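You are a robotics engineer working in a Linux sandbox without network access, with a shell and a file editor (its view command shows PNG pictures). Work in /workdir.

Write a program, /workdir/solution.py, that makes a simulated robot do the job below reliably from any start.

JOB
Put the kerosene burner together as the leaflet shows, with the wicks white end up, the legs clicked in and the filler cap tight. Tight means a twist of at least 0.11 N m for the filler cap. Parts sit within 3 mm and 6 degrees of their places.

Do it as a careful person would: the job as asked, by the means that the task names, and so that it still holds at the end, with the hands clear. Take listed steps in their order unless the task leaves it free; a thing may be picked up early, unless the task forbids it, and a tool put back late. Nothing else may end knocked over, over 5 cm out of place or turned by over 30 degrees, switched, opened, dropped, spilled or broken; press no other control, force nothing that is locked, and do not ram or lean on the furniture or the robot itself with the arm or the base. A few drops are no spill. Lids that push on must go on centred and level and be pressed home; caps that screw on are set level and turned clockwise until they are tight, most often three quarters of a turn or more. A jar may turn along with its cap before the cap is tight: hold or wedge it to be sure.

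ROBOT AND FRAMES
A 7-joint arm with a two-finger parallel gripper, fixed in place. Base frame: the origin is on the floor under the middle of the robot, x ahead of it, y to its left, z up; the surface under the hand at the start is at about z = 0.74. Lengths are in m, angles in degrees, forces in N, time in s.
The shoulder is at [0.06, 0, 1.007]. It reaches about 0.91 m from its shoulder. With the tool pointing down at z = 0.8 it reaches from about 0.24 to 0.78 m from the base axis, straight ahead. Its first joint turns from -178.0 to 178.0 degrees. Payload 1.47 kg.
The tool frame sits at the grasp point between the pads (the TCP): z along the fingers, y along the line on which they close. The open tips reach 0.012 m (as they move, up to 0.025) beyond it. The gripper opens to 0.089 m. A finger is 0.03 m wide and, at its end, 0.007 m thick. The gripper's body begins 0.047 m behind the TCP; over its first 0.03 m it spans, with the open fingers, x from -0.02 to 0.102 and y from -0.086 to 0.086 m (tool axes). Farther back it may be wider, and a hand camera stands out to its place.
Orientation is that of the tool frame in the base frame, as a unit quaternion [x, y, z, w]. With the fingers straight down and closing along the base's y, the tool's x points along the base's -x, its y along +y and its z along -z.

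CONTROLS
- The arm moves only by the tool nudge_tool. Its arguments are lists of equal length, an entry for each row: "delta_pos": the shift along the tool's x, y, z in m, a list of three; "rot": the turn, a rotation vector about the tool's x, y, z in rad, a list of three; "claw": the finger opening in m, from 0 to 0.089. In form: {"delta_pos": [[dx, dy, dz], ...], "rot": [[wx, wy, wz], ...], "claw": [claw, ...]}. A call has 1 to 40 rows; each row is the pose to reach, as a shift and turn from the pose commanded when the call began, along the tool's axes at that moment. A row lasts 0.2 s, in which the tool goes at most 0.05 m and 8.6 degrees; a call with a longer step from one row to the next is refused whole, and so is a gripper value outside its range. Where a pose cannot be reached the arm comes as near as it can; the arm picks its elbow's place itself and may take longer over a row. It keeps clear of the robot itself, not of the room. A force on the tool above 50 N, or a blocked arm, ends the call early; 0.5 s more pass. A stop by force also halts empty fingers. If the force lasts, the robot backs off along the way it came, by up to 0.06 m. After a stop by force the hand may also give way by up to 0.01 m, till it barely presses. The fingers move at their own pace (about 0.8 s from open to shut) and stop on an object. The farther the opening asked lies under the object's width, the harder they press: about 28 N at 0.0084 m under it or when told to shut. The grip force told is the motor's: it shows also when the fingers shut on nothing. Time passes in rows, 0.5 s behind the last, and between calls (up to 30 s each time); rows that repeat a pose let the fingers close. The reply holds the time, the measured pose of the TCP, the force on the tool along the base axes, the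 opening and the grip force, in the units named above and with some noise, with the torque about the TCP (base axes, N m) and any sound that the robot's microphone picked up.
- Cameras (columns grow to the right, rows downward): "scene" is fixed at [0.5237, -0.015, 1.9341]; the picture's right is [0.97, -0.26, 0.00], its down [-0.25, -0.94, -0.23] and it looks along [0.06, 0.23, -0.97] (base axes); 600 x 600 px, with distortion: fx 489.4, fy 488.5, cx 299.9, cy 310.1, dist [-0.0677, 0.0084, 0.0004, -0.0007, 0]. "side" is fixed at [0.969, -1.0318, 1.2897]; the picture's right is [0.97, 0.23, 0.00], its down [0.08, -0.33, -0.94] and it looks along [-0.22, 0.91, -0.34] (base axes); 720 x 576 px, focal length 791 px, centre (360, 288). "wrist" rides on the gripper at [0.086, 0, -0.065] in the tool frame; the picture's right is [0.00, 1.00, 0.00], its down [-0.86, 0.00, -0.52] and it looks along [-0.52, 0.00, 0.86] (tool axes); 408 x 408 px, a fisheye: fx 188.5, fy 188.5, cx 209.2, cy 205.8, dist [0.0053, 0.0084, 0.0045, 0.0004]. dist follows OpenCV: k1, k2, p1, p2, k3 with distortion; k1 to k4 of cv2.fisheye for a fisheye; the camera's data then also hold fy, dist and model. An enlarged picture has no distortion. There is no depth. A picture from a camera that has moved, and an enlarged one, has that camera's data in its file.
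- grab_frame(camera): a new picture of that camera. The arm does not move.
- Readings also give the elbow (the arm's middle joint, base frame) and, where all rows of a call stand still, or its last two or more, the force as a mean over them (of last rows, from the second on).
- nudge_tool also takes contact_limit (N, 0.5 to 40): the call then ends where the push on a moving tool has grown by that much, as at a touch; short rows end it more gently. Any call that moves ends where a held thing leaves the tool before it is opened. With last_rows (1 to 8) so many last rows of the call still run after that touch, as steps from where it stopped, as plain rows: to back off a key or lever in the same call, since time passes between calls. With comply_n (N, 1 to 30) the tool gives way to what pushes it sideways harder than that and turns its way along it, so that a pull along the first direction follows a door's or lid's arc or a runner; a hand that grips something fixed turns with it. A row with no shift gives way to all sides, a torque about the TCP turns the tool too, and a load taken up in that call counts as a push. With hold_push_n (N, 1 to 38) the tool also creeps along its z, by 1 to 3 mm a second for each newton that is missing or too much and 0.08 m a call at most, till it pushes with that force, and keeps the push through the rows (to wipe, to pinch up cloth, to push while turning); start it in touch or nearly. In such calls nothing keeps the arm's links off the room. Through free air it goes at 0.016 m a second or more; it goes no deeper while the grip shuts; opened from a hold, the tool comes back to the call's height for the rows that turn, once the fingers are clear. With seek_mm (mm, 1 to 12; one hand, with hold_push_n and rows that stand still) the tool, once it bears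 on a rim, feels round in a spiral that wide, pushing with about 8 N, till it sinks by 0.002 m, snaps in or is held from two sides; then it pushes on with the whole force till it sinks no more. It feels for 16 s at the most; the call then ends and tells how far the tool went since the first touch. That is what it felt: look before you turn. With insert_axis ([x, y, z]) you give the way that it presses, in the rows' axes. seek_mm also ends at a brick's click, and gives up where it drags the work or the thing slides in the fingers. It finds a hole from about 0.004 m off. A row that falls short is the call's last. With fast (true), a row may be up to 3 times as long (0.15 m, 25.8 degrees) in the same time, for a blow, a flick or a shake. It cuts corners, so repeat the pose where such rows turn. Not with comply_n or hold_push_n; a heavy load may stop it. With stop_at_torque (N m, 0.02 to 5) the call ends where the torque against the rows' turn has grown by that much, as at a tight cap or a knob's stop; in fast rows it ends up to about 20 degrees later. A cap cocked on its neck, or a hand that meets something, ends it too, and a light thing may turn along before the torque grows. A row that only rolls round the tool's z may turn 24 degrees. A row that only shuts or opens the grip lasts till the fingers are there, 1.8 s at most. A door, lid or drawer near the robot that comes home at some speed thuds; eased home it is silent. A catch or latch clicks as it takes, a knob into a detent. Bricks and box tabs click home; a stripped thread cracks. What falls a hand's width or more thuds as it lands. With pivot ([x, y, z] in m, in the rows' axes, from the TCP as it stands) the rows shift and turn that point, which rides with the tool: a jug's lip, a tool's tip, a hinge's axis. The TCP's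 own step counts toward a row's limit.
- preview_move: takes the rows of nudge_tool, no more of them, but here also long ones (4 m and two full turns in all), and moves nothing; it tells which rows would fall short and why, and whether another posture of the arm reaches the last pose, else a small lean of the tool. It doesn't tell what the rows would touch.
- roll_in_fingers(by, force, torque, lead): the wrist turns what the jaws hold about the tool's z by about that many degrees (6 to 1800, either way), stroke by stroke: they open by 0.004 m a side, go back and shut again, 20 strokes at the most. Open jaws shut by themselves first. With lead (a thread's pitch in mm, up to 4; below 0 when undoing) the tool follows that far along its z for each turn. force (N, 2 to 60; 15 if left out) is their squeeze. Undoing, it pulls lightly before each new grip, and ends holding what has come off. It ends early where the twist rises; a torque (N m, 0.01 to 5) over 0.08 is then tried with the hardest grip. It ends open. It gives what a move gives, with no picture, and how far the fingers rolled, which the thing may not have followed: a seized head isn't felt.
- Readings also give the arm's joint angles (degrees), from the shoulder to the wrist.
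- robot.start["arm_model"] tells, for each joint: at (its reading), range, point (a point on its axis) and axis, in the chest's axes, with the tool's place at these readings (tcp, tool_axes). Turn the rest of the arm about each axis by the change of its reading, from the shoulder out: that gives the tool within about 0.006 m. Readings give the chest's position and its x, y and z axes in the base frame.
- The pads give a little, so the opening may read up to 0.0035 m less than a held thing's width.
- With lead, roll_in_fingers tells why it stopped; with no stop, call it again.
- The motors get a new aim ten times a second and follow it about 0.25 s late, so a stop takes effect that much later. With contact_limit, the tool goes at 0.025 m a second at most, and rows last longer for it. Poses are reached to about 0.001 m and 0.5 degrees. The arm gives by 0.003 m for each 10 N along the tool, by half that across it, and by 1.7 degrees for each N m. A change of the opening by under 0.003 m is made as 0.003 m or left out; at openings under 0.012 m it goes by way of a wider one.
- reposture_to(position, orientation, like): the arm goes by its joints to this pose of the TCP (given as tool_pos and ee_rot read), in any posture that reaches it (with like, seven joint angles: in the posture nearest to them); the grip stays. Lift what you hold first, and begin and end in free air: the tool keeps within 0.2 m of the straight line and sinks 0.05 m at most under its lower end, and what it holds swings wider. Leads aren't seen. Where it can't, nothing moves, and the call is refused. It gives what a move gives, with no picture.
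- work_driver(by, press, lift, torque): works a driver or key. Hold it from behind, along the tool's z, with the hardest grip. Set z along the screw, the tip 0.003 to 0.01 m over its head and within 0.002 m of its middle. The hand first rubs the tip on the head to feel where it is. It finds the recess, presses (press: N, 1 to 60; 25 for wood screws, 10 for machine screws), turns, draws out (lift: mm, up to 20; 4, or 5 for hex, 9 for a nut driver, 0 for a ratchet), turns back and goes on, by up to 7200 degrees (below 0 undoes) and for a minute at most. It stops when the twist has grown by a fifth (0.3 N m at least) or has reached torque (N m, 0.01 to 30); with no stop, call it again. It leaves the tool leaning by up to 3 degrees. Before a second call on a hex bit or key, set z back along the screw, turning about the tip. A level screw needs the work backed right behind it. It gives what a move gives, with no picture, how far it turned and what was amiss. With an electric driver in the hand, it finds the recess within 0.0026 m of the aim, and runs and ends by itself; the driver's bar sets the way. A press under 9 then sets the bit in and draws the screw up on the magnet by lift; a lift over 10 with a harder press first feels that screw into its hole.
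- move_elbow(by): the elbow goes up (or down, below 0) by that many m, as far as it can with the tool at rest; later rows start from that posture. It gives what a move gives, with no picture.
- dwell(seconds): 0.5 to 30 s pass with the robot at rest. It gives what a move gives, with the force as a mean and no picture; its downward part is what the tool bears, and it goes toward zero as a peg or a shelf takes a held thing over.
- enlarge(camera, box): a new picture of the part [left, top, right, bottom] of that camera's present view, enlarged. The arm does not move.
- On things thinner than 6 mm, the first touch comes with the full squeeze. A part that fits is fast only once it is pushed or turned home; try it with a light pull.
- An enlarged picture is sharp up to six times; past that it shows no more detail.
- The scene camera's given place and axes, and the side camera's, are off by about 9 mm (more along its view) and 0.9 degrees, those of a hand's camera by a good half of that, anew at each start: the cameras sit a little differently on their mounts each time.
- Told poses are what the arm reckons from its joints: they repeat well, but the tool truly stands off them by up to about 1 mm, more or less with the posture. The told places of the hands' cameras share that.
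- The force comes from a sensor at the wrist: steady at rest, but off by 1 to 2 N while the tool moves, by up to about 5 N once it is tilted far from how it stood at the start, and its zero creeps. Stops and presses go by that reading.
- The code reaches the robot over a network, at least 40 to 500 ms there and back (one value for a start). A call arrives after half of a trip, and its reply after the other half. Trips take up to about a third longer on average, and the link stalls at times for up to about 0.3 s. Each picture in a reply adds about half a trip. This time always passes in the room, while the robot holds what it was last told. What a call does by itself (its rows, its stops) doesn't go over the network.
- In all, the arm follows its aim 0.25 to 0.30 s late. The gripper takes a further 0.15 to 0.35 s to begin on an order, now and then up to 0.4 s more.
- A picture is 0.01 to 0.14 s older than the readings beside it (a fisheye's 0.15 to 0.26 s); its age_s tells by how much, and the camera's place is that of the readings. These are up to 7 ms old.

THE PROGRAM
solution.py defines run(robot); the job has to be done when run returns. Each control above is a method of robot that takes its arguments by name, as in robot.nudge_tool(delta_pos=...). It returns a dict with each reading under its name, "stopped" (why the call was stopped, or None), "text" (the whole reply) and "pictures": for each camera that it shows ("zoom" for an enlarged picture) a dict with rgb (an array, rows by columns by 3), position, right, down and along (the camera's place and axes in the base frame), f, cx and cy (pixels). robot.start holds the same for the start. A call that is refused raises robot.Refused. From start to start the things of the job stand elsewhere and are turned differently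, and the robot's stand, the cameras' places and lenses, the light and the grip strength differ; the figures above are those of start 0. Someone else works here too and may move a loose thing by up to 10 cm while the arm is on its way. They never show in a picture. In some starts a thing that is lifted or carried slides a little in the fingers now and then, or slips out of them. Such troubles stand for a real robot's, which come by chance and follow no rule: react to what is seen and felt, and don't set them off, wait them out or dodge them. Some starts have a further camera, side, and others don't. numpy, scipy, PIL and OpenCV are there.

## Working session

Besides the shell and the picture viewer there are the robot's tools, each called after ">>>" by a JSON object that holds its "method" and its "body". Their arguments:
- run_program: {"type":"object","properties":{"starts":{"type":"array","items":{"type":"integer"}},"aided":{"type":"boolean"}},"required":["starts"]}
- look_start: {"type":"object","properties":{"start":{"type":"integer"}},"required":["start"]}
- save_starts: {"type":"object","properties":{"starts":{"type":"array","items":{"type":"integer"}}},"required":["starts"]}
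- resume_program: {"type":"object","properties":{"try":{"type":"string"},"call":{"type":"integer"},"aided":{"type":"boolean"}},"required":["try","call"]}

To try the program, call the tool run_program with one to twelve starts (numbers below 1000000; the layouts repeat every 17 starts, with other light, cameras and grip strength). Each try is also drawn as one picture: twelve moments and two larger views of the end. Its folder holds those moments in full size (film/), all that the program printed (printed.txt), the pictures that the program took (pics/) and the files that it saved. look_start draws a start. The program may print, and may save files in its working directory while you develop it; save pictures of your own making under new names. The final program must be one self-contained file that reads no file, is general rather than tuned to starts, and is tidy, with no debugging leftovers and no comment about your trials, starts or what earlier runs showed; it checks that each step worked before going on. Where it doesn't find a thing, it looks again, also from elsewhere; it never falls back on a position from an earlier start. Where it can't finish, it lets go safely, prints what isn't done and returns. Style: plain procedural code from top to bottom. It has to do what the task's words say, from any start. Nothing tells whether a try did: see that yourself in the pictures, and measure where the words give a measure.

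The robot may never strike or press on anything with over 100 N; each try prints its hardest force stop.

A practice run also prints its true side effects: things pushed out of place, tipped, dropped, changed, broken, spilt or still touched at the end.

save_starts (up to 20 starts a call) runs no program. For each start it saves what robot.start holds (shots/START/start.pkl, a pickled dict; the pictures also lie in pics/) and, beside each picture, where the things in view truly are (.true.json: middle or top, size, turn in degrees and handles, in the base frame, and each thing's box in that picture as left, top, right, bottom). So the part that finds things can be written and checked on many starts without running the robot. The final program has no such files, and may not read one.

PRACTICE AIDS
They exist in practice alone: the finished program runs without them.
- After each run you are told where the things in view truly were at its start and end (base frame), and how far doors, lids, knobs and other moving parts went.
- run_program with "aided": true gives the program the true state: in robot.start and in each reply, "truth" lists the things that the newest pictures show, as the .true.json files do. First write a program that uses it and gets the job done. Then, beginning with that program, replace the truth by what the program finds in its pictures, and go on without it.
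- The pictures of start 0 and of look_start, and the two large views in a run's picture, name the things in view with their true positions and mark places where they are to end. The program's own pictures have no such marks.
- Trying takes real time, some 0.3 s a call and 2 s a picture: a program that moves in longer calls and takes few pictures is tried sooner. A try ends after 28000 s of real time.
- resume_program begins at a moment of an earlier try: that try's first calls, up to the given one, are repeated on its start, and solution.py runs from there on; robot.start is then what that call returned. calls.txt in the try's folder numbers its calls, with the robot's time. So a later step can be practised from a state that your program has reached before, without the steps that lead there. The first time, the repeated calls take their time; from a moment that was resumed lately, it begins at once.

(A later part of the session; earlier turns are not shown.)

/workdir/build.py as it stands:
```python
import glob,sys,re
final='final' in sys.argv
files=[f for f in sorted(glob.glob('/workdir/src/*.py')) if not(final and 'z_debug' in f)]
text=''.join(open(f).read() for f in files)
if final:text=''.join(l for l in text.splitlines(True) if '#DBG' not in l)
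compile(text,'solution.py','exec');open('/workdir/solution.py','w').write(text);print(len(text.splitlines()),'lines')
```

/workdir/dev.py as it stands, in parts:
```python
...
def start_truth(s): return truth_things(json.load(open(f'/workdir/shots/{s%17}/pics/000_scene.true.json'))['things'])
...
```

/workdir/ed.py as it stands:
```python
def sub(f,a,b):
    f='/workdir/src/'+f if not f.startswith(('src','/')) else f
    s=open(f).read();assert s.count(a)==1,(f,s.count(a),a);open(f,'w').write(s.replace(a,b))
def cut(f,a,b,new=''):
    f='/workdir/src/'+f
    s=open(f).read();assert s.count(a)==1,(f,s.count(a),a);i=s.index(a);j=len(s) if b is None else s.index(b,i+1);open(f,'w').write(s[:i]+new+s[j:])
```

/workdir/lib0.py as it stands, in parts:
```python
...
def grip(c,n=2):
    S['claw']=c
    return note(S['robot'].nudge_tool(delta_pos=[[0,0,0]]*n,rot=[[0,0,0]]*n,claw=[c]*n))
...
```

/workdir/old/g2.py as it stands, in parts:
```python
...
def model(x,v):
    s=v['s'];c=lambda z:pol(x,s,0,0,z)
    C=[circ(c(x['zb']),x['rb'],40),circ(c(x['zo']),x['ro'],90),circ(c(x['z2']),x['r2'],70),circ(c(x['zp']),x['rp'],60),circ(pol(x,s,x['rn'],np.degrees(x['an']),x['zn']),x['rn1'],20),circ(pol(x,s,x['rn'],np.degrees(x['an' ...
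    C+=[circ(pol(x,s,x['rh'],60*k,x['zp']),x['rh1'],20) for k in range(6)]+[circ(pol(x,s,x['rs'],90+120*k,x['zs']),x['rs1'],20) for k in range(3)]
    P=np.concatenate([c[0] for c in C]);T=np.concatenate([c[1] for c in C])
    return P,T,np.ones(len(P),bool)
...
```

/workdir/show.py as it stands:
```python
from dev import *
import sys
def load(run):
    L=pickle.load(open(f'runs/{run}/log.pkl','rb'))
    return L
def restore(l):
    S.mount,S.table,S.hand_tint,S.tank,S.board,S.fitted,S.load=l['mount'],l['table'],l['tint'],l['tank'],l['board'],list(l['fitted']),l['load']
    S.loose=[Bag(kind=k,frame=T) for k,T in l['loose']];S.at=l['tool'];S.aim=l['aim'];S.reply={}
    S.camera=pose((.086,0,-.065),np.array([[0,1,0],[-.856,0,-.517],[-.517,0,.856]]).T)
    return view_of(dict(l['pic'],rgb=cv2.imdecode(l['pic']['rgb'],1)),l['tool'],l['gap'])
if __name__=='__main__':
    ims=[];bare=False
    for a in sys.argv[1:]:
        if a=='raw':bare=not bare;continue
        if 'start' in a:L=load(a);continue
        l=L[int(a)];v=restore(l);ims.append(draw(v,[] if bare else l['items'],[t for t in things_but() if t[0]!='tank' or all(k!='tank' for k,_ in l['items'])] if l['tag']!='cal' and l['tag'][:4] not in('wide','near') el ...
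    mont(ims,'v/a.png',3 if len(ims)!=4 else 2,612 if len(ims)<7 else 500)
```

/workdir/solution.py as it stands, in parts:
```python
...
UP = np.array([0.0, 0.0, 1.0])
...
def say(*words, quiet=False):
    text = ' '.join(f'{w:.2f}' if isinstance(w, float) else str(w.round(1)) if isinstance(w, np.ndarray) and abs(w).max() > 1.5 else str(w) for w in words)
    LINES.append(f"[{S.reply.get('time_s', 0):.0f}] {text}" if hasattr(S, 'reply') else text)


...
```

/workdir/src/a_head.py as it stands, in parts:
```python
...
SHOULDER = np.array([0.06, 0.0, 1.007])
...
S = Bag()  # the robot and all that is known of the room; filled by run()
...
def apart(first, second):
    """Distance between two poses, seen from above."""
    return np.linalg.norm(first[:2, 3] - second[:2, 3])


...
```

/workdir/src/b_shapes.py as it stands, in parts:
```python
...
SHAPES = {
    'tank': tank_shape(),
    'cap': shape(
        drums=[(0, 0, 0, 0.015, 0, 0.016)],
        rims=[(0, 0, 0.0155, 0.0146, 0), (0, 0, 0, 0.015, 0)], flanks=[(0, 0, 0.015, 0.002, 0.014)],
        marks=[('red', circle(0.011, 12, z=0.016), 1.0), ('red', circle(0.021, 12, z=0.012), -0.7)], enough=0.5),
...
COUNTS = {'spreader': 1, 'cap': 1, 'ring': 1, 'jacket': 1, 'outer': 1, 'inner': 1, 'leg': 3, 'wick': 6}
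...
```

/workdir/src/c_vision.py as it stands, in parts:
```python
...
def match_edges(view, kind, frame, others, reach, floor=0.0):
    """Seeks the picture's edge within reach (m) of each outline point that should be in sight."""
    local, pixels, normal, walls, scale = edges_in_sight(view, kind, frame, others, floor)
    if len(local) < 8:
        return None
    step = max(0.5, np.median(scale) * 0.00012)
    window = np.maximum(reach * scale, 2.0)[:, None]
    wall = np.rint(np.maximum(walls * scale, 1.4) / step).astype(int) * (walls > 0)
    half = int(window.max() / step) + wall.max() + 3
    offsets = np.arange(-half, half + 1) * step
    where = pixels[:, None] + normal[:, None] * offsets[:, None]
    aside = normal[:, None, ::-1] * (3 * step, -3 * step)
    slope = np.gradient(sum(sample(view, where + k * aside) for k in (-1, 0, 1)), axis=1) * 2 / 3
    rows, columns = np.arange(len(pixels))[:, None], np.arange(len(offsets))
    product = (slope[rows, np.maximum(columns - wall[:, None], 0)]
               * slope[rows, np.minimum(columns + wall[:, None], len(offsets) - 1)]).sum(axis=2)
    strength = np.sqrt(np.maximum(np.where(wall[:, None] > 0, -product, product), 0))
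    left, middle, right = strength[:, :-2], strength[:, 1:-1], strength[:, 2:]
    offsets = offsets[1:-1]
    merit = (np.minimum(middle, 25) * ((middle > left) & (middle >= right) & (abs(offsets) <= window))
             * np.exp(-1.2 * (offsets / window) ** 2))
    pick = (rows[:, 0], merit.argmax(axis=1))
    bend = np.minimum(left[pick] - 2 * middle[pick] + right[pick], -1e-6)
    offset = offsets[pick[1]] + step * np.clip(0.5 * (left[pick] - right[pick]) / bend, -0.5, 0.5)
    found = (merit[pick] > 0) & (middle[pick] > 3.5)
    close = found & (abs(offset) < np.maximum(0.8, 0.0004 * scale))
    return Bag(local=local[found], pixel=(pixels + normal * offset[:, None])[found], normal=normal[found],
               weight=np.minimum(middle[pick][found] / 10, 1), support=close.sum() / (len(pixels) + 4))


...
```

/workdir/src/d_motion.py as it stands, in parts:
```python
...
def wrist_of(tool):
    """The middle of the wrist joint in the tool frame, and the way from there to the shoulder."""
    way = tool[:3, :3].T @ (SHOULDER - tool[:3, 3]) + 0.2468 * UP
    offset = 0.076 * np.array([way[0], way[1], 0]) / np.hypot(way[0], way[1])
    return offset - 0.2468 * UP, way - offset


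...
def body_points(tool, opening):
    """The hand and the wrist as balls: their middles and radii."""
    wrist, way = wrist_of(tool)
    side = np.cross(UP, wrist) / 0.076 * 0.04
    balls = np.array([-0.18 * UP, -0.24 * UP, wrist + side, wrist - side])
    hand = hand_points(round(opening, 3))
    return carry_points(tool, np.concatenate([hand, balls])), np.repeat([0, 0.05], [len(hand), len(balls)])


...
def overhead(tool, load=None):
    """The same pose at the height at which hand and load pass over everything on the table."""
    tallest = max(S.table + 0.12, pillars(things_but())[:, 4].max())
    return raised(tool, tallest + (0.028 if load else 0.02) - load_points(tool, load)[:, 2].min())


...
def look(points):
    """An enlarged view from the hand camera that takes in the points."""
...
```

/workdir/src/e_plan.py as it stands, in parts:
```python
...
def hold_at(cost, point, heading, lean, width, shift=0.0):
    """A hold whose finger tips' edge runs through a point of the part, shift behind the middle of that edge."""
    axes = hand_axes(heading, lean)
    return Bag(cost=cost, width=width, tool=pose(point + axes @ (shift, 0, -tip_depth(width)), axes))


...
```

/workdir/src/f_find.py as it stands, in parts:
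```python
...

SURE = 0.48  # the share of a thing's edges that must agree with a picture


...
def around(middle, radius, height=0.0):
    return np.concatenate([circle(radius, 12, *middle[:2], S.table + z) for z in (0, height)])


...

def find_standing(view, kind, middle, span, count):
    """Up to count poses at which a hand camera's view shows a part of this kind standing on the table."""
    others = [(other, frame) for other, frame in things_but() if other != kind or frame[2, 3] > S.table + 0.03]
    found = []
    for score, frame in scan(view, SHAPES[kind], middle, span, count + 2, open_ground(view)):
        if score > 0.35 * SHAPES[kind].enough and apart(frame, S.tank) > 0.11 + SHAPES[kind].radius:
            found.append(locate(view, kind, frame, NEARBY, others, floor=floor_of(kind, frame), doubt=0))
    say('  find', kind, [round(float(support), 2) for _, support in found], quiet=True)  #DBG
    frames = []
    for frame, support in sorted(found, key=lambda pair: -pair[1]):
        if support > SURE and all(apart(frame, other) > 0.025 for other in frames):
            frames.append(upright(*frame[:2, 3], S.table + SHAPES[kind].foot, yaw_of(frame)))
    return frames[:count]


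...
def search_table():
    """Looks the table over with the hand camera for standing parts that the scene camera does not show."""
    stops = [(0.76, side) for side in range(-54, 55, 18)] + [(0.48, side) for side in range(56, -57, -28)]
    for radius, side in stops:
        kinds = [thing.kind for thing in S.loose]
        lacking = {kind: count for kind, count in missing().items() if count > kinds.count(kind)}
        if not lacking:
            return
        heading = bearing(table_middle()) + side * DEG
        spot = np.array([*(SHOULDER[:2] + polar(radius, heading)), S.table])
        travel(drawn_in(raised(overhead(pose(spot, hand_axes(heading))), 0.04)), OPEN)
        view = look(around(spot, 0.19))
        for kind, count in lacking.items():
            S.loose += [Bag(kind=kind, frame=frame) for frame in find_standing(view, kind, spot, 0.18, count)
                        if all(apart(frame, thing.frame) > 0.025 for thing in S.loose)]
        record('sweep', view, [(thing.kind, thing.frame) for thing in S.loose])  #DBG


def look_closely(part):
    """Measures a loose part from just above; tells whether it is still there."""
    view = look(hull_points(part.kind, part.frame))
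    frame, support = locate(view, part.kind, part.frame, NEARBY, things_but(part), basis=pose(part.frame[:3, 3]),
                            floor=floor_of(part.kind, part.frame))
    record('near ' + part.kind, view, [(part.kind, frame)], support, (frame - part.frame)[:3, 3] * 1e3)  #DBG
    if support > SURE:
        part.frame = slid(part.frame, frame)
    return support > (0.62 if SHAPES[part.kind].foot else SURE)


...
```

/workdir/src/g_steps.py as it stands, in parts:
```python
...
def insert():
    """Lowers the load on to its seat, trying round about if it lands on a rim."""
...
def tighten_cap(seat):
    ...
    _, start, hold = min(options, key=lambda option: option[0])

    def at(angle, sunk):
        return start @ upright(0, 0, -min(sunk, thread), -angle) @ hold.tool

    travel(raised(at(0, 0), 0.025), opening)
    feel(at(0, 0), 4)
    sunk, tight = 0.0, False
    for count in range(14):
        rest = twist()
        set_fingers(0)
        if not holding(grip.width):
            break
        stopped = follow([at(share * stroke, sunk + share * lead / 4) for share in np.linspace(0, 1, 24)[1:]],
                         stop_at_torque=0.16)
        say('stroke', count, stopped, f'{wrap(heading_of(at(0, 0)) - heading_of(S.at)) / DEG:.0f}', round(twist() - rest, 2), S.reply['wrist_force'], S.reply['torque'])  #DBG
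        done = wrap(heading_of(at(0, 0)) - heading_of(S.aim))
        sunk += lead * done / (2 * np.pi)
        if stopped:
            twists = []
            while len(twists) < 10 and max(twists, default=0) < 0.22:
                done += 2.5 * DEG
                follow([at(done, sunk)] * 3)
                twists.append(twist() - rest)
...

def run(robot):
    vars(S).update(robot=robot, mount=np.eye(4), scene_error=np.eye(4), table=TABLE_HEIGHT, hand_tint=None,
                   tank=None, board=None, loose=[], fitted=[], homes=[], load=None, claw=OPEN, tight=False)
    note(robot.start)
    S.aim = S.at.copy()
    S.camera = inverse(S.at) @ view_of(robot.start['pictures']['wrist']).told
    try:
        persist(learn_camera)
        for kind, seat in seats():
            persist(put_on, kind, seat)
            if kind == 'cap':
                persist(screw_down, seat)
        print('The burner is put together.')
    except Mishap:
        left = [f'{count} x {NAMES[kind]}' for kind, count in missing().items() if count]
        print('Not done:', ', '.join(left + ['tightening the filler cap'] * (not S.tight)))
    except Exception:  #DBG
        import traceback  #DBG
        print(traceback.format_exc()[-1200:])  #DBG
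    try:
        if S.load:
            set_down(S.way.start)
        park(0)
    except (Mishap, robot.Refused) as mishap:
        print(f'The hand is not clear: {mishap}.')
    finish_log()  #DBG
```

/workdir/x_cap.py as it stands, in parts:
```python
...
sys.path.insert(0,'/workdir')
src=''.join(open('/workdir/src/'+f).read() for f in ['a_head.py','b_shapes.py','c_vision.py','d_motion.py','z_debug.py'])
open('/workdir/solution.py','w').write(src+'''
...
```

```bash
cd /workdir && cat > /tmp/e3.py <<'EOF'
import sys; sys.path.insert(0,'/workdir')
from ed import *
sub('c_vision.py',"support=close.sum() / (len(pixels) + 4))","support=close.sum() / max(len(pixels) + 4, 30))")
sub('f_find.py',"""SURE = 0.48  # the share of a thing's edges that must agree with a picture
""","""SURE, VERY_SURE = 0.48, 0.62  # the share of a thing's edges that must agree with a picture
""")
sub('f_find.py',"def find_standing(view, kind, middle, span, count):","def find_standing(view, kind, middle, span, count, sure=SURE):")
sub('f_find.py',"        if support > SURE and all(apart(frame, other) > 0.025","        if support > sure and all(apart(frame, other) > 0.025")
sub('f_find.py',"""            S.loose += [Bag(kind=kind, frame=frame) for frame in find_standing(view, kind, spot, 0.18, count)
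                        if all(apart(frame, thing.frame) > 0.025 for thing in S.loose)]
""","""            for frame in find_standing(view, kind, spot, 0.18, count, VERY_SURE):
                if all(apart(frame, thing.frame) > 0.025 for thing in S.loose):
                    S.loose.append(Bag(kind=kind, frame=frame))
""")
sub('f_find.py',"    return support > (0.62 if SHAPES[part.kind].foot else SURE)","    return support > (VERY_SURE if SHAPES[part.kind].foot else SURE)")
EOF
python3 /tmp/e3.py && cat > t_sw.py <<'EOF'
from show import *
for s in (91,92,93,95,99):
    L=load(f'021_start{s}');true=start_truth(s);loose=[]
    for l in [l for l in L if l['tag']=='sweep']:
        v=restore(l);S.loose=loose
        spot=np.array([*l['tool'][:2,3],S.table])
        r=np.linalg.norm(spot[:2]-SHOULDER[:2]);spot[:2]=SHOULDER[:2]+(spot[:2]-SHOULDER[:2])/r*(.76 if r>.55 else .48)
        kinds=[t.kind for t in loose]
        for kind,count in COUNTS.items():
            if count>kinds.count(kind):
                for frame in find_standing(v,kind,spot,.18,count,VERY_SURE):
                    if all(apart(frame,t.frame)>.025 for t in loose):loose.append(Bag(kind=kind,frame=frame))
    print(s,len(loose),[(t.kind,round(min(apart(t.frame,f) for k,f in true if k==t.kind)*1e3)) for t in loose])
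EOF
python3 t_sw.py
```

```text
91 14 [('spreader', 1), ('cap', 1), ('leg', 0), ('ring', 1), ('leg', 1), ('outer', 2), ('jacket', 2), ('inner', 2), ('wick', 2), ('wick', 1), ('wick', 2), ('wick', 2), ('wick', 2), ('wick', 2)]
92 15 [('spreader', 2), ('ring', 1), ('outer', 1), ('wick', 0), ('wick', 0), ('wick', 0), ('jacket', 1), ('inner', 1), ('wick', 1), ('wick', 1), ('wick', 1), ('leg', 1), ('leg', 1), ('leg', 1), ('cap', 1)]
93 12 [('spreader', 1), ('ring', 0), ('outer', 2), ('jacket', 1), ('inner', 3), ('wick', 2), ('wick', 2), ('wick', 1), ('wick', 2), ('wick', 1), ('wick', 2), ('cap', 1)]
95 15 [('spreader', 2), ('leg', 3), ('ring', 2), ('outer', 2), ('jacket', 1), ('inner', 1), ('wick', 2), ('wick', 1), ('wick', 2), ('wick', 2), ('wick', 1), ('cap', 2), ('wick', 2), ('leg', 2), ('leg', 2)]
99 15 [('spreader', 3), ('leg', 2), ('leg', 1), ('leg', 2), ('ring', 2), ('outer', 2), ('jacket', 2), ('inner', 3), ('wick', 3), ('wick', 2), ('wick', 2), ('wick', 2), ('wick', 3), ('wick', 2), ('cap', 2)]
```

```bash
cd /workdir && cat > /tmp/e4.py <<'EOF'
import sys; sys.path.insert(0,'/workdir')
from ed import *
sub('f_find.py',"view = look(around(spot, 0.19))","view = look(around(spot, 0.18, 0.07))")
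sub('d_motion.py',"tallest = max(S.table + 0.12, pillars","tallest = max(S.table + SHAPES['leg'].height, pillars")
EOF
python3 /tmp/e4.py && python3 build.py final && awk 'length>120{print FILENAME": "FNR": "length": "substr($0,1,150)}' solution.py; python3 - <<'EOF'
import ast,re,collections
src=open('/workdir/solution.py').read();t=ast.parse(src)
names=collections.Counter(n.id for n in ast.walk(t) if isinstance(n,ast.Name) and isinstance(n.ctx,ast.Load))
for n in t.body:
    if isinstance(n,(ast.FunctionDef,ast.ClassDef)) and not names[n.name]:print('unused',n.name)
    if isinstance(n,ast.Assign):
        for x in ast.walk(n.targets[0]):
            if isinstance(x,ast.Name) and not names[x.id]:print('unused',x.id)
for f in ast.walk(t):
    if isinstance(f,ast.FunctionDef):
        st={n.id for n in ast.walk(f) if isinstance(n,ast.Name) and isinstance(n.ctx,ast.Store)}|{a.arg for a in f.args.args}
        ld={n.id for n in ast.walk(f) if isinstance(n,ast.Name) and isinstance(n.ctx,ast.Load)}
        u=st-ld-{'_'}
        if u:print(f.name,'unused locals',u)
print([f.name for f in t.body if isinstance(f,ast.FunctionDef) and not ast.get_docstring(f)])
print(re.findall(r'.*(?:say\(|record\(|DBG|pickle|truth|open\().*',src))
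EOF
grep -n "^$" -c solution.py; python3 -m pyflakes solution.py 2>&1 | head; python3 -m pycodestyle --max-line-length=120 solution.py 2>&1 | head -5
```

```text
1754 lines
solution.py: 239: 121:            ('print', np.array([(x, 0.53 * z, z) for x in np.linspace(-0.16, 0.16, 5) for z in (0.04, 0.1, 0.16)]), 1.5)],
solution.py: 1036: 123:             found += [hold_at(cost + rank / 2, np.array([way * min(model.radius - 0.002, 0.012), 0, model.height - depth]),
unused run
colour_maps unused locals {'share'}
body_points unused locals {'way'}
tighten_cap unused locals {'count'}
['turn', 'turn_vector', 'pose', 'upright', 'raised', 'carry_points', 'inverse', 'wrap', 'polar', 'bearing', 'yaw_of', 'tilt_of', 'circle', 'shape', 'spots', 'axis_points', 'sleeve', 'tube_shape', 'tank_shape', 'ring_shape', 'project', 'table_tint', 'silhouette', 'hull_points', 'board_points', 'coarse', 'sample', 'heading_of', 'fitted_things', 'things_but', 'in_holder', 'board_gap', 'note', 'between', 'eased', 'move', 'set_fingers', 'unleaned', 'handling', 'fin_holds', 'table_middle', 'on_burner', 'in_range', 'around', 'holding', 'lift', 'twist', 'run']
[]
336
python3.13: No module named pyflakes
python3.13: No module named pycodestyle
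```

```bash
cd /workdir && cat > /tmp/e5.py <<'EOF'
import sys; sys.path.insert(0,'/workdir')
from ed import *
sub('b_shapes.py',"""           ('print', np.array([(x, 0.53 * z, z) for x in np.linspace(-0.16, 0.16, 5) for z in (0.04, 0.1, 0.16)]), 1.5)],""",
"""           ('print', np.array([(x, 0.53 * z, z) for x in np.linspace(-0.16, 0.16, 5) for z in (0.04, 0.1, 0.16)]),
            1.5)],""")
sub('e_plan.py',"""            found += [hold_at(cost + rank / 2, np.array([way * min(model.radius - 0.002, 0.012), 0, model.height - depth]),
                              0, lean, grip.width, -0.0155 * way) for rank, depth in enumerate(depths)]
""","""            top = np.array([way * min(model.radius - 0.002, 0.012), 0, model.height])
            found += [hold_at(cost + rank / 2, top - depth * UP, 0, lean, grip.width, -0.0155 * way)
                      for rank, depth in enumerate(depths)]
""")
sub('d_motion.py',"""    wrist, way = wrist_of(tool)
""","""    wrist = wrist_of(tool)[0]
""")
sub('g_steps.py',"    for count in range(14):","    for _ in range(14):")
sub('g_steps.py',"say('stroke', count, stopped","say('stroke', _, stopped")
sub('g_steps.py','''def run(robot):
''','''def run(robot):
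    """Learns the camera, sets the parts on in the leaflet's order and takes the hand clear."""
''')
EOF
python3 /tmp/e5.py && python3 build.py final && awk 'length>120' solution.py | wc -l; cp -r src old/src_022; cp solution.py old/final_022.py; head -12 solution.py; tail -42 solution.py
```

```text
1757 lines
0
"""Puts the kerosene burner together in the leaflet's order.

The scene camera gives the rough places. The hand camera, calibrated on the tank,
measures each part on the table, in the fingers and on its seat by fitting the
part's outline to the picture. Lengths are in m, angles in rad, poses are 4 x 4.
"""
from functools import lru_cache
from types import SimpleNamespace as Bag

import cv2
import numpy as np
from scipy.optimize import least_squares
    raise Mishap(f'the {NAMES[kind]} does not stay on its place')


def persist(step, *arguments):
    """Does a step; after a mishap it frees the hand, surveys the table anew and tries again."""
    for attempt in range(5):
        try:
            if S.load:
                set_down(S.way.start)
            if attempt or S.tank is None:
                survey(attempt // 2 % 2)
            if attempt > 1 and S.hand_tint is not None:
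                search_table()
            return step(*arguments)
        except (Mishap, S.robot.Refused) as mishap:
            print(f'Mishap: {mishap}.')
    raise Mishap('it does not get any further')


def run(robot):
    """Learns the camera, sets the parts on in the leaflet's order and takes the hand clear."""
    vars(S).update(robot=robot, mount=np.eye(4), scene_error=np.eye(4), table=TABLE_HEIGHT, hand_tint=None,
                   tank=None, board=None, loose=[], fitted=[], homes=[], load=None, claw=OPEN, tight=False)
    note(robot.start)
    S.aim = S.at.copy()
    S.camera = inverse(S.at) @ view_of(robot.start['pictures']['wrist']).told
    try:
        persist(learn_camera)
        for kind, seat in seats():
            persist(put_on, kind, seat)
            if kind == 'cap':
                persist(screw_down, seat)
        print('The burner is put together.')
    except Mishap:
        left = [f'{count} x {NAMES[kind]}' for kind, count in missing().items() if count]
        print('Not done:', ', '.join(left + ['tightening the filler cap'] * (not S.tight)))
    try:
        if S.load:
            set_down(S.way.start)
        park(0)
    except (Mishap, robot.Refused) as mishap:
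        print(f'The hand is not clear: {mishap}.')
```

>>> {"method": "run_program", "body": {"starts": [103,104,105,106,107,108,109,110,111,112,113,114]}}

```text
start 103: the program ran to its end; ended at 919 s after 406 calls; force stops 0; side effects: none; picture: runs/022_start103/film.png
truly, at the start (base frame, m): kerosene tank middle [0.465, 0.328, 0.788], turned 38.0 degrees; wick tube middle [0.162, 0.48, 0.771], turned -67.0 degrees; wick tube middle [0.179, 0.441, 0.771], turned -67.0 degrees; wick tube middle [0.195, 0.403, 0.771], turned -67.0 degrees; wick tube middle [0.2, 0.496, 0.771], turned -67.0 degrees; wick tube middle [0.217, 0.458, 0.771], turned -67.0 degrees; wick tube middle [0.234, 0.419, 0.771], turned -67.0 degrees; inner flame tube middle [0.263, 0.562, 0.775], turned 141.0 degrees; outer flame tube middle [0.386, 0.574, 0.778], turned -41.0 degrees; burner jacket middle [0.19, 0.71, 0.788], turned 0.0 degrees; flame spreader middle [0.707, -0.104, 0.752], turned -19.0 degrees; pot ring middle [0.781, 0.107, 0.756], turned -132.0 degrees; burner leg middle [0.548, 0.071, 0.813], turned -40.0 degrees; burner leg middle [0.587, 0.039, 0.813], turned -40.0 degrees; burner leg middle [0.625, 0.007, 0.813], turned -40.0 degrees; filler cap middle [0.719, 0.311, 0.748], turned 80.0 degrees
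truly, at the end (base frame, m): kerosene tank middle [0.466, 0.329, 0.788], turned 38.0 degrees; wick tube middle [0.468, 0.299, 0.833], turned -134.0 degrees; wick tube middle [0.431, 0.345, 0.833], turned -88.0 degrees; wick tube middle [0.491, 0.354, 0.833], turned -96.0 degrees; wick tube middle [0.496, 0.319, 0.833], turned -73.0 degrees; wick tube middle [0.436, 0.31, 0.833], turned -58.0 degrees; wick tube middle [0.459, 0.367, 0.833], turned -148.0 degrees; inner flame tube middle [0.463, 0.332, 0.865], turned 109.0 degrees; outer flame tube middle [0.463, 0.332, 0.862], turned -58.0 degrees; burner jacket middle [0.463, 0.332, 0.866], turned -13.0 degrees; flame spreader middle [0.463, 0.332, 0.905], turned 21.0 degrees; pot ring middle [0.463, 0.332, 0.941], turned -81.0 degrees; burner leg middle [0.559, 0.346, 0.869], turned -6.0 degrees; burner leg middle [0.403, 0.408, 0.869], turned -9.0 degrees; burner leg middle [0.427, 0.242, 0.869], turned -10.0 degrees; filler cap middle [0.541, 0.278, 0.814], turned 57.0 degrees
The burner is put together.

start 104: the program ran to its end; ended at 830 s after 405 calls; force stops 0; side effects: none; picture: runs/022_start104/film.png
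truly, at the start (base frame, m): kerosene tank middle [0.66, 0.146, 0.788], turned -133.0 degrees; wick tube middle [0.298, 0.213, 0.771], turned -56.0 degrees; wick tube middle [0.321, 0.178, 0.771], turned -56.0 degrees; wick tube middle [0.345, 0.143, 0.771], turned -56.0 degrees; wick tube middle [0.333, 0.236, 0.771], turned -56.0 degrees; wick tube middle [0.356, 0.202, 0.771], turned -56.0 degrees; wick tube middle [0.379, 0.167, 0.771], turned -56.0 degrees; inner flame tube middle [0.428, 0.251, 0.775], turned 30.0 degrees; outer flame tube middle [0.574, 0.389, 0.778], turned 119.0 degrees; burner jacket middle [0.305, 0.45, 0.788], turned -179.0 degrees; flame spreader middle [0.824, -0.287, 0.752], turned -83.0 degrees; pot ring middle [0.876, -0.085, 0.756], turned -42.0 degrees; burner leg middle [0.633, -0.084, 0.813], turned -49.0 degrees; burner leg middle [0.665, -0.122, 0.813], turned -49.0 degrees; burner leg middle [0.698, -0.16, 0.813], turned -49.0 degrees; filler cap middle [0.535, 0.002, 0.748], turned 165.0 degrees
truly, at the end (base frame, m): kerosene tank middle [0.659, 0.146, 0.788], turned -132.0 degrees; wick tube middle [0.673, 0.109, 0.833], turned -97.0 degrees; wick tube middle [0.638, 0.117, 0.833], turned -7.0 degrees; wick tube middle [0.696, 0.135, 0.833], turned -53.0 degrees; wick tube middle [0.628, 0.15, 0.833], turned -16.0 degrees; wick tube middle [0.685, 0.168, 0.833], turned 178.0 degrees; wick tube middle [0.651, 0.175, 0.833], turned -65.0 degrees; inner flame tube middle [0.663, 0.142, 0.865], turned 11.0 degrees; outer flame tube middle [0.662, 0.143, 0.862], turned 94.0 degrees; burner jacket middle [0.663, 0.143, 0.866], turned 137.0 degrees; flame spreader middle [0.663, 0.143, 0.905], turned -49.0 degrees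; pot ring middle [0.662, 0.143, 0.941], turned -132.0 degrees; burner leg middle [0.734, 0.078, 0.869], turned -37.0 degrees; burner leg middle [0.683, 0.238, 0.869], turned -24.0 degrees; burner leg middle [0.57, 0.113, 0.869], turned -44.0 degrees; filler cap middle [0.576, 0.183, 0.814], turned 153.0 degrees
The burner is put together.

start 105: the program ran to its end; ended at 818 s after 406 calls; force stops 0; side effects: none; picture: runs/022_start105/film.png
truly, at the start (base frame, m): kerosene tank middle [0.625, 0.26, 0.788], turned -53.0 degrees; wick tube middle [0.324, 0.35, 0.771], turned -40.0 degrees; wick tube middle [0.356, 0.323, 0.771], turned -40.0 degrees; wick tube middle [0.388, 0.296, 0.771], turned -40.0 degrees; wick tube middle [0.35, 0.382, 0.771], turned -40.0 degrees; wick tube middle [0.383, 0.355, 0.771], turned -40.0 degrees; wick tube middle [0.415, 0.328, 0.771], turned -40.0 degrees; inner flame tube middle [0.322, 0.549, 0.775], turned -19.0 degrees; outer flame tube middle [0.469, 0.436, 0.778], turned 52.0 degrees; burner jacket middle [0.512, 0.602, 0.788], turned 134.0 degrees; flame spreader middle [0.865, -0.17, 0.752], turned -33.0 degrees; pot ring middle [0.877, 0.088, 0.756], turned -40.0 degrees; burner leg middle [0.659, 0.023, 0.813], turned -33.0 degrees; burner leg middle [0.701, -0.004, 0.813], turned -33.0 degrees; burner leg middle [0.743, -0.031, 0.813], turned -33.0 degrees; filler cap middle [0.489, 0.124, 0.748], turned 172.0 degrees
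truly, at the end (base frame, m): kerosene tank middle [0.625, 0.259, 0.788], turned -53.0 degrees; wick tube middle [0.649, 0.234, 0.833], turned -176.0 degrees; wick tube middle [0.661, 0.266, 0.833], turned -2.0 degrees; wick tube middle [0.642, 0.293, 0.833], turned -122.0 degrees; wick tube middle [0.607, 0.289, 0.833], turned -70.0 degrees; wick tube middle [0.593, 0.257, 0.833], turned -2.0 degrees; wick tube middle [0.614, 0.229, 0.833], turned -108.0 degrees; inner flame tube middle [0.628, 0.261, 0.865], turned -57.0 degrees; outer flame tube middle [0.628, 0.262, 0.862], turned 27.0 degrees; burner jacket middle [0.628, 0.262, 0.866], turned -174.0 degrees; flame spreader middle [0.628, 0.262, 0.905], turned 4.0 degrees; pot ring middle [0.627, 0.261, 0.941], turned -53.0 degrees; burner leg middle [0.705, 0.32, 0.869], turned -14.0 degrees; burner leg middle [0.639, 0.165, 0.869], turned -29.0 degrees; burner leg middle [0.539, 0.3, 0.869], turned 5.0 degrees; filler cap middle [0.572, 0.185, 0.814], turned -159.0 degrees
The burner is put together.

start 106: the program ran to its end; ended at 845 s after 397 calls; force stops 0; side effects: none; picture: runs/022_start106/film.png
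truly, at the start (base frame, m): kerosene tank middle [0.387, 0.375, 0.788], turned -37.0 degrees; wick tube middle [0.112, 0.513, 0.771], turned -38.0 degrees; wick tube middle [0.145, 0.487, 0.771], turned -38.0 degrees; wick tube middle [0.177, 0.461, 0.771], turned -38.0 degrees; wick tube middle [0.138, 0.546, 0.771], turned -38.0 degrees; wick tube middle [0.171, 0.52, 0.771], turned -38.0 degrees; wick tube middle [0.204, 0.494, 0.771], turned -38.0 degrees; inner flame tube middle [0.017, 0.59, 0.775], turned -151.0 degrees; outer flame tube middle [0.426, 0.683, 0.778], turned 93.0 degrees; burner jacket middle [0.131, 0.687, 0.788], turned -133.0 degrees; flame spreader middle [0.556, 0.023, 0.752], turned 145.0 degrees; pot ring middle [0.661, 0.204, 0.756], turned -45.0 degrees; burner leg middle [0.419, 0.144, 0.813], turned -38.0 degrees; burner leg middle [0.458, 0.114, 0.813], turned -38.0 degrees; burner leg middle [0.498, 0.083, 0.813], turned -38.0 degrees; filler cap middle [0.743, 0.062, 0.748], turned 85.0 degrees
truly, at the end (base frame, m): kerosene tank middle [0.388, 0.374, 0.788], turned -36.0 degrees; wick tube middle [0.364, 0.398, 0.833], turned -81.0 degrees; wick tube middle [0.423, 0.391, 0.833], turned -63.0 degrees; wick tube middle [0.419, 0.357, 0.833], turned -89.0 degrees; wick tube middle [0.388, 0.343, 0.833], turned -126.0 degrees; wick tube middle [0.36, 0.364, 0.833], turned -66.0 degrees; wick tube middle [0.395, 0.412, 0.833], turned -156.0 degrees; inner flame tube middle [0.39, 0.378, 0.865], turned 161.0 degrees; outer flame tube middle [0.391, 0.378, 0.862], turned 99.0 degrees; burner jacket middle [0.39, 0.377, 0.866], turned 179.0 degrees; flame spreader middle [0.391, 0.378, 0.905], turned -167.0 degrees; pot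 ring middle [0.39, 0.377, 0.941], turned -36.0 degrees; burner leg middle [0.448, 0.456, 0.869], turned -4.0 degrees; burner leg middle [0.43, 0.289, 0.869], turned -22.0 degrees; burner leg middle [0.294, 0.388, 0.869], turned -2.0 degrees; filler cap middle [0.36, 0.288, 0.814], turned 138.0 degrees
The burner is put together.

start 107: the program ran to its end; ended at 920 s after 455 calls; force stops 0; side effects: none; picture: runs/022_start107/film.png
truly, at the start (base frame, m): kerosene tank middle [0.578, 0.25, 0.788], turned -48.0 degrees; wick tube middle [0.261, 0.317, 0.771], turned -40.0 degrees; wick tube middle [0.293, 0.29, 0.771], turned -40.0 degrees; wick tube middle [0.326, 0.263, 0.771], turned -40.0 degrees; wick tube middle [0.288, 0.349, 0.771], turned -40.0 degrees; wick tube middle [0.32, 0.322, 0.771], turned -40.0 degrees; wick tube middle [0.352, 0.295, 0.771], turned -40.0 degrees; inner flame tube middle [0.286, 0.457, 0.775], turned 137.0 degrees; outer flame tube middle [0.521, 0.49, 0.778], turned -112.0 degrees; burner jacket middle [0.422, 0.657, 0.788], turned -38.0 degrees; flame spreader middle [0.772, -0.171, 0.752], turned -89.0 degrees; pot ring middle [0.824, 0.102, 0.756], turned -48.0 degrees; burner leg middle [0.604, 0.029, 0.813], turned -42.0 degrees; burner leg middle [0.641, -0.004, 0.813], turned -42.0 degrees; burner leg middle [0.678, -0.038, 0.813], turned -42.0 degrees; filler cap middle [0.725, -0.083, 0.748], turned 76.0 degrees
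truly, at the end (base frame, m): kerosene tank middle [0.577, 0.25, 0.788], turned -49.0 degrees; wick tube middle [0.568, 0.22, 0.833], turned 148.0 degrees; wick tube middle [0.603, 0.226, 0.833], turned -103.0 degrees; wick tube middle [0.613, 0.259, 0.833], turned -27.0 degrees; wick tube middle [0.546, 0.245, 0.833], turned -44.0 degrees; wick tube middle [0.591, 0.285, 0.833], turned -171.0 degrees; wick tube middle [0.557, 0.278, 0.833], turned -57.0 degrees; inner flame tube middle [0.58, 0.253, 0.865], turned 97.0 degrees; outer flame tube middle [0.58, 0.253, 0.862], turned -139.0 degrees; burner jacket middle [0.58, 0.252, 0.866], turned -145.0 degrees; flame spreader middle [0.581, 0.253, 0.905], turned -51.0 degrees; pot ring middle [0.58, 0.252, 0.941], turned -49.0 degrees; burner leg middle [0.653, 0.316, 0.869], turned -19.0 degrees; burner leg middle [0.599, 0.157, 0.869], turned -28.0 degrees; burner leg middle [0.488, 0.283, 0.869], turned -8.0 degrees; filler cap middle [0.53, 0.171, 0.814], turned 162.0 degrees
Mishap: the wick slipped out of the fingers.
Mishap: the flame spreader slipped out of the fingers.
The burner is put together.

start 108: the program ran to its end; ended at 831 s after 397 calls; force stops 0; side effects: none; picture: runs/022_start108/film.png
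truly, at the start (base frame, m): kerosene tank middle [0.642, -0.172, 0.788], turned 83.0 degrees; wick tube middle [0.449, 0.092, 0.771], turned -90.0 degrees; wick tube middle [0.448, 0.05, 0.771], turned -90.0 degrees; wick tube middle [0.448, 0.008, 0.771], turned -90.0 degrees; wick tube middle [0.491, 0.092, 0.771], turned -90.0 degrees; wick tube middle [0.49, 0.05, 0.771], turned -90.0 degrees; wick tube middle [0.49, 0.008, 0.771], turned -90.0 degrees; inner flame tube middle [0.495, 0.259, 0.775], turned -135.0 degrees; outer flame tube middle [0.747, 0.056, 0.778], turned 180.0 degrees; burner jacket middle [0.631, 0.22, 0.788], turned 72.0 degrees; flame spreader middle [0.479, -0.654, 0.752], turned -16.0 degrees; pot ring middle [0.679, -0.489, 0.756], turned -93.0 degrees; burner leg middle [0.497, -0.352, 0.813], turned -92.0 degrees; burner leg middle [0.495, -0.402, 0.813], turned -92.0 degrees; burner leg middle [0.493, -0.452, 0.813], turned -92.0 degrees; filler cap middle [0.448, -0.54, 0.748], turned 89.0 degrees
truly, at the end (base frame, m): kerosene tank middle [0.642, -0.173, 0.788], turned 83.0 degrees; wick tube middle [0.606, -0.186, 0.833], turned 174.0 degrees; wick tube middle [0.61, -0.152, 0.833], turned -84.0 degrees; wick tube middle [0.642, -0.138, 0.833], turned -105.0 degrees; wick tube middle [0.67, -0.159, 0.833], turned -173.0 degrees; wick tube middle [0.665, -0.194, 0.833], turned -83.0 degrees; wick tube middle [0.634, -0.207, 0.833], turned -113.0 degrees; inner flame tube middle [0.638, -0.173, 0.865], turned 180.0 degrees; outer flame tube middle [0.639, -0.172, 0.862], turned 157.0 degrees; burner jacket middle [0.638, -0.172, 0.866], turned 31.0 degrees; flame spreader middle [0.638, -0.172, 0.905], turned 29.0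 degrees; pot ring middle [0.637, -0.172, 0.941], turned -157.0 degrees; burner leg middle [0.675, -0.262, 0.869], turned -71.0 degrees; burner leg middle [0.697, -0.095, 0.869], turned -56.0 degrees; burner leg middle [0.542, -0.16, 0.869], turned -84.0 degrees; filler cap middle [0.732, -0.157, 0.814], turned 137.0 degrees
The burner is put together.

start 109: the program ran to its end; ended at 793 s after 399 calls; force stops 0; side effects: none; picture: runs/022_start109/film.png
truly, at the start (base frame, m): kerosene tank middle [0.415, 0.405, 0.788], turned 130.0 degrees; wick tube middle [0.201, 0.58, 0.771], turned -65.0 degrees; wick tube middle [0.219, 0.542, 0.771], turned -65.0 degrees; wick tube middle [0.236, 0.504, 0.771], turned -65.0 degrees; wick tube middle [0.239, 0.598, 0.771], turned -65.0 degrees; wick tube middle [0.257, 0.56, 0.771], turned -65.0 degrees; wick tube middle [0.274, 0.522, 0.771], turned -65.0 degrees; inner flame tube middle [0.033, 0.518, 0.775], turned -25.0 degrees; outer flame tube middle [0.345, 0.64, 0.778], turned -33.0 degrees; burner jacket middle [0.087, 0.666, 0.788], turned 8.0 degrees; flame spreader middle [0.645, 0.037, 0.752], turned 64.0 degrees; pot ring middle [0.713, 0.237, 0.756], turned -41.0 degrees; burner leg middle [0.485, 0.192, 0.813], turned -47.0 degrees; burner leg middle [0.519, 0.156, 0.813], turned -47.0 degrees; burner leg middle [0.553, 0.119, 0.813], turned -47.0 degrees; filler cap middle [0.563, -0.009, 0.748], turned 32.0 degrees
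truly, at the end (base frame, m): kerosene tank middle [0.416, 0.404, 0.788], turned 130.0 degrees; wick tube middle [0.446, 0.407, 0.833], turned -70.0 degrees; wick tube middle [0.4, 0.369, 0.833], turned -18.0 degrees; wick tube middle [0.39, 0.428, 0.833], turned -78.0 degrees; wick tube middle [0.424, 0.433, 0.833], turned -155.0 degrees; wick tube middle [0.435, 0.375, 0.833], turned -115.0 degrees; wick tube middle [0.378, 0.395, 0.833], turned -84.0 degrees; inner flame tube middle [0.412, 0.401, 0.865], turned -69.0 degrees; outer flame tube middle [0.413, 0.401, 0.862], turned -34.0 degrees; burner jacket middle [0.412, 0.401, 0.866], turned -34.0 degrees; flame spreader middle [0.412, 0.402, 0.905], turned 105.0 degrees; pot ring middle [0.413, 0.401, 0.941], turned 10.0 degrees; burner leg middle [0.396, 0.497, 0.869], turned 8.0 degrees; burner leg middle [0.504, 0.368, 0.869], turned -18.0 degrees; burner leg middle [0.338, 0.339, 0.869], turned 16.0 degrees; filler cap middle [0.464, 0.481, 0.814], turned 85.0 degrees
The burner is put together.

start 110: the program ran to its end; ended at 762 s after 392 calls; force stops 0; side effects: none; picture: runs/022_start110/film.png
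truly, at the start (base frame, m): kerosene tank middle [0.526, 0.18, 0.788], turned -43.0 degrees; wick tube middle [0.302, 0.317, 0.771], turned -36.0 degrees; wick tube middle [0.336, 0.292, 0.771], turned -36.0 degrees; wick tube middle [0.37, 0.267, 0.771], turned -36.0 degrees; wick tube middle [0.327, 0.351, 0.771], turned -36.0 degrees; wick tube middle [0.361, 0.326, 0.771], turned -36.0 degrees; wick tube middle [0.395, 0.301, 0.771], turned -36.0 degrees; inner flame tube middle [0.266, 0.442, 0.775], turned -28.0 degrees; outer flame tube middle [0.587, 0.45, 0.778], turned 128.0 degrees; burner jacket middle [0.35, 0.616, 0.788], turned -164.0 degrees; flame spreader middle [0.782, -0.19, 0.752], turned 11.0 degrees; pot ring middle [0.832, 0.044, 0.756], turned 64.0 degrees; burner leg middle [0.574, -0.062, 0.813], turned -26.0 degrees; burner leg middle [0.619, -0.084, 0.813], turned -26.0 degrees; burner leg middle [0.664, -0.106, 0.813], turned -26.0 degrees; filler cap middle [0.429, 0.042, 0.748], turned -81.0 degrees
truly, at the end (base frame, m): kerosene tank middle [0.527, 0.18, 0.788], turned -44.0 degrees; wick tube middle [0.555, 0.16, 0.833], turned -133.0 degrees; wick tube middle [0.562, 0.193, 0.833], turned -28.0 degrees; wick tube middle [0.538, 0.217, 0.833], turned -104.0 degrees; wick tube middle [0.504, 0.208, 0.833], turned -66.0 degrees; wick tube middle [0.496, 0.173, 0.833], turned 17.0 degrees; wick tube middle [0.521, 0.15, 0.833], turned -95.0 degrees; inner flame tube middle [0.529, 0.184, 0.865], turned -73.0 degrees; outer flame tube middle [0.53, 0.183, 0.862], turned 113.0 degrees; burner jacket middle [0.529, 0.183, 0.866], turned 148.0 degrees; flame spreader middle [0.529, 0.183, 0.905], turned 50.0 degrees; pot ring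 middle [0.53, 0.183, 0.941], turned 76.0 degrees; burner leg middle [0.597, 0.253, 0.869], turned 4.0 degrees; burner leg middle [0.556, 0.09, 0.869], turned -2.0 degrees; burner leg middle [0.435, 0.206, 0.869], turned 18.0 degrees; filler cap middle [0.486, 0.098, 0.814], turned -51.0 degrees
The burner is put together.

start 111: the program ran to its end; ended at 1023 s after 402 calls; force stops 0; side effects: ks inner on the floor; picture: runs/022_start111/film.png
truly, at the start (base frame, m): kerosene tank middle [0.611, 0.111, 0.788], turned -40.0 degrees; wick tube middle [0.279, 0.243, 0.771], turned -60.0 degrees; wick tube middle [0.3, 0.207, 0.771], turned -60.0 degrees; wick tube middle [0.321, 0.17, 0.771], turned -60.0 degrees; wick tube middle [0.316, 0.264, 0.771], turned -60.0 degrees; wick tube middle [0.337, 0.228, 0.771], turned -60.0 degrees; wick tube middle [0.357, 0.191, 0.771], turned -60.0 degrees; inner flame tube middle [0.36, 0.514, 0.775], turned -58.0 degrees; outer flame tube middle [0.441, 0.289, 0.778], turned 122.0 degrees; burner jacket middle [0.523, 0.439, 0.788], turned 38.0 degrees; flame spreader middle [0.848, -0.274, 0.752], turned 68.0 degrees; pot ring middle [0.845, -0.025, 0.756], turned -46.0 degrees; burner leg middle [0.63, -0.132, 0.813], turned -31.0 degrees; burner leg middle [0.673, -0.157, 0.813], turned -31.0 degrees; burner leg middle [0.716, -0.183, 0.813], turned -31.0 degrees; filler cap middle [0.574, -0.091, 0.748], turned 62.0 degrees
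truly, at the end (base frame, m): kerosene tank middle [0.612, 0.111, 0.788], turned -39.0 degrees; wick tube middle [0.62, 0.149, 0.833], turned -129.0 degrees; wick tube middle [0.647, 0.126, 0.833], turned -62.0 degrees; wick tube middle [0.641, 0.093, 0.833], turned -130.0 degrees; wick tube middle [0.608, 0.081, 0.833], turned -114.0 degrees; wick tube middle [0.582, 0.102, 0.833], turned -25.0 degrees; wick tube middle [0.587, 0.137, 0.833], turned -77.0 degrees; inner flame tube middle [1.164, 0.26, 0.026], turned -179.0 degrees; outer flame tube middle [0.441, 0.289, 0.778], turned 122.0 degrees; burner jacket middle [0.523, 0.439, 0.788], turned 38.0 degrees; flame spreader middle [0.848, -0.274, 0.752], turned 68.0 degrees; pot ring middle [0.845, -0.025, 0.756], turned -46.0 degrees; burner leg middle [0.63, -0.132, 0.813], turned -31.0 degrees; burner leg middle [0.673, -0.157, 0.813], turned -31.0 degrees; burner leg middle [0.716, -0.183, 0.813], turned -31.0 degrees; filler cap middle [0.578, 0.027, 0.814], turned 113.0 degrees
Mishap: the inner flame tube slipped out of the fingers.
Mishap: the inner flame tube slipped out of the fingers.
Mishap: the inner flame tube was not found.
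Mishap: the inner flame tube was not found.
Mishap: the inner flame tube was not found.
Not done: 1 x flame spreader, 1 x pot ring, 1 x burner jacket, 1 x outer flame tube, 1 x inner flame tube, 3 x burner leg

start 112: the program ran to its end; ended at 1049 s after 441 calls; force stops 0; side effects: none; picture: runs/022_start112/film.png
truly, at the start (base frame, m): kerosene tank middle [0.634, -0.304, 0.788], turned -168.0 degrees; wick tube middle [0.502, 0.133, 0.771], turned -106.0 degrees; wick tube middle [0.49, 0.093, 0.771], turned -106.0 degrees; wick tube middle [0.479, 0.052, 0.771], turned -106.0 degrees; wick tube middle [0.542, 0.122, 0.771], turned -106.0 degrees; wick tube middle [0.531, 0.081, 0.771], turned -106.0 degrees; wick tube middle [0.519, 0.041, 0.771], turned -106.0 degrees; inner flame tube middle [0.458, 0.208, 0.775], turned -177.0 degrees; outer flame tube middle [0.688, -0.085, 0.778], turned -97.0 degrees; burner jacket middle [0.692, 0.197, 0.788], turned -152.0 degrees; flame spreader middle [0.425, -0.666, 0.752], turned -53.0 degrees; pot ring middle [0.598, -0.632, 0.756], turned 179.0 degrees; burner leg middle [0.412, -0.427, 0.813], turned -93.0 degrees; burner leg middle [0.409, -0.477, 0.813], turned -93.0 degrees; burner leg middle [0.406, -0.527, 0.813], turned -93.0 degrees; filler cap middle [0.454, -0.149, 0.748], turned -69.0 degrees
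truly, at the end (base frame, m): kerosene tank middle [0.633, -0.304, 0.788], turned -168.0 degrees; wick tube middle [0.668, -0.301, 0.833], turned 146.0 degrees; wick tube middle [0.624, -0.342, 0.833], turned -162.0 degrees; wick tube middle [0.6, -0.316, 0.833], turned -116.0 degrees; wick tube middle [0.611, -0.283, 0.833], turned -103.0 degrees; wick tube middle [0.645, -0.276, 0.833], turned -168.0 degrees; wick tube middle [0.657, -0.334, 0.833], turned -145.0 degrees; inner flame tube middle [0.634, -0.309, 0.865], turned 129.0 degrees; outer flame tube middle [0.634, -0.308, 0.862], turned -121.0 degrees; burner jacket middle [0.634, -0.308, 0.866], turned 159.0 degrees; flame spreader middle [0.634, -0.308, 0.905], turned -14.0 degrees; pot ring middle [0.633, -0.308, 0.941], turned -167.0 degrees; burner leg middle [0.655, -0.403, 0.869], turned -74.0 degrees; burner leg middle [0.706, -0.243, 0.869], turned -55.0 degrees; burner leg middle [0.542, -0.279, 0.869], turned -83.0 degrees; filler cap middle [0.588, -0.226, 0.814], turned -96.0 degrees
Mishap: the burner jacket slipped out of the fingers.
Mishap: the burner jacket slipped out of the fingers.
The burner is put together.

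start 113: the program ran to its end; ended at 910 s after 423 calls; force stops 0; side effects: none; picture: runs/022_start113/film.png
truly, at the start (base frame, m): kerosene tank middle [0.568, 0.146, 0.788], turned 44.0 degrees; wick tube middle [0.243, 0.248, 0.771], turned -41.0 degrees; wick tube middle [0.275, 0.22, 0.771], turned -41.0 degrees; wick tube middle [0.307, 0.193, 0.771], turned -41.0 degrees; wick tube middle [0.27, 0.28, 0.771], turned -41.0 degrees; wick tube middle [0.302, 0.252, 0.771], turned -41.0 degrees; wick tube middle [0.334, 0.225, 0.771], turned -41.0 degrees; inner flame tube middle [0.333, 0.47, 0.775], turned 136.0 degrees; outer flame tube middle [0.47, 0.351, 0.778], turned 67.0 degrees; burner jacket middle [0.508, 0.546, 0.788], turned 149.0 degrees; flame spreader middle [0.754, -0.264, 0.752], turned 151.0 degrees; pot ring middle [0.857, 0.009, 0.756], turned -27.0 degrees; burner leg middle [0.61, -0.067, 0.813], turned -46.0 degrees; burner leg middle [0.645, -0.103, 0.813], turned -46.0 degrees; burner leg middle [0.68, -0.139, 0.813], turned -46.0 degrees; filler cap middle [0.524, -0.073, 0.748], turned 128.0 degrees
truly, at the end (base frame, m): kerosene tank middle [0.567, 0.147, 0.788], turned 44.0 degrees; wick tube middle [0.589, 0.174, 0.833], turned -12.0 degrees; wick tube middle [0.556, 0.183, 0.833], turned -111.0 degrees; wick tube middle [0.531, 0.16, 0.833], turned -49.0 degrees; wick tube middle [0.572, 0.116, 0.833], turned -95.0 degrees; wick tube middle [0.54, 0.127, 0.833], turned 50.0 degrees; wick tube middle [0.598, 0.14, 0.833], turned -4.0 degrees; inner flame tube middle [0.564, 0.15, 0.865], turned 89.0 degrees; outer flame tube middle [0.565, 0.149, 0.862], turned 46.0 degrees; burner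 jacket middle [0.564, 0.149, 0.866], turned 141.0 degrees; flame spreader middle [0.565, 0.149, 0.905], turned 179.0 degrees; pot ring middle [0.565, 0.149, 0.941], turned -77.0 degrees; burner leg middle [0.659, 0.172, 0.869], turned -21.0 degrees; burner leg middle [0.498, 0.22, 0.869], turned 9.0 degrees; burner leg middle [0.537, 0.057, 0.869], turned 3.0 degrees; filler cap middle [0.647, 0.103, 0.814], turned 127.0 degrees
The burner is put together.

start 114: the program ran to its end; ended at 1066 s after 458 calls; force stops 0; side effects: none; picture: runs/022_start114/film.png
truly, at the start (base frame, m): kerosene tank middle [0.647, 0.131, 0.788], turned -35.0 degrees; wick tube middle [0.316, 0.267, 0.771], turned -43.0 degrees; wick tube middle [0.347, 0.238, 0.771], turned -43.0 degrees; wick tube middle [0.377, 0.21, 0.771], turned -43.0 degrees; wick tube middle [0.345, 0.298, 0.771], turned -43.0 degrees; wick tube middle [0.375, 0.269, 0.771], turned -43.0 degrees; wick tube middle [0.406, 0.24, 0.771], turned -43.0 degrees; inner flame tube middle [0.357, 0.399, 0.775], turned 89.0 degrees; outer flame tube middle [0.526, 0.334, 0.778], turned 177.0 degrees; burner jacket middle [0.426, 0.52, 0.788], turned 117.0 degrees; flame spreader middle [0.848, -0.278, 0.752], turned 68.0 degrees; pot ring middle [0.881, -0.066, 0.756], turned -133.0 degrees; burner leg middle [0.673, -0.141, 0.813], turned -52.0 degrees; burner leg middle [0.704, -0.18, 0.813], turned -52.0 degrees; burner leg middle [0.735, -0.219, 0.813], turned -52.0 degrees; filler cap middle [0.567, -0.05, 0.748], turned 69.0 degrees
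truly, at the end (base frame, m): kerosene tank middle [0.647, 0.131, 0.788], turned -35.0 degrees; wick tube middle [0.677, 0.114, 0.833], turned -164.0 degrees; wick tube middle [0.681, 0.148, 0.833], turned 13.0 degrees; wick tube middle [0.653, 0.168, 0.833], turned -93.0 degrees; wick tube middle [0.621, 0.153, 0.833], turned -70.0 degrees; wick tube middle [0.618, 0.119, 0.833], turned 28.0 degrees; wick tube middle [0.647, 0.099, 0.833], turned -84.0 degrees; inner flame tube middle [0.65, 0.134, 0.865], turned 53.0 degrees; outer flame tube middle [0.649, 0.134, 0.862], turned 21.0 degrees; burner jacket middle [0.649, 0.135, 0.866], turned 75.0 degrees; flame spreader middle [0.65, 0.134, 0.905], turned 67.0 degrees; pot ring middle [0.65, 0.133, 0.941], turned -35.0 degrees; burner leg middle [0.705, 0.214, 0.869], turned -20.0 degrees; burner leg middle [0.691, 0.046, 0.869], turned -45.0 degrees; burner leg middle [0.553, 0.142, 0.869], turned -11.0 degrees; filler cap middle [0.62, 0.043, 0.814], turned 129.0 degrees
Mishap: the outer flame tube slipped out of the fingers.
Mishap: the outer flame tube was not found.
The burner is put together.
```

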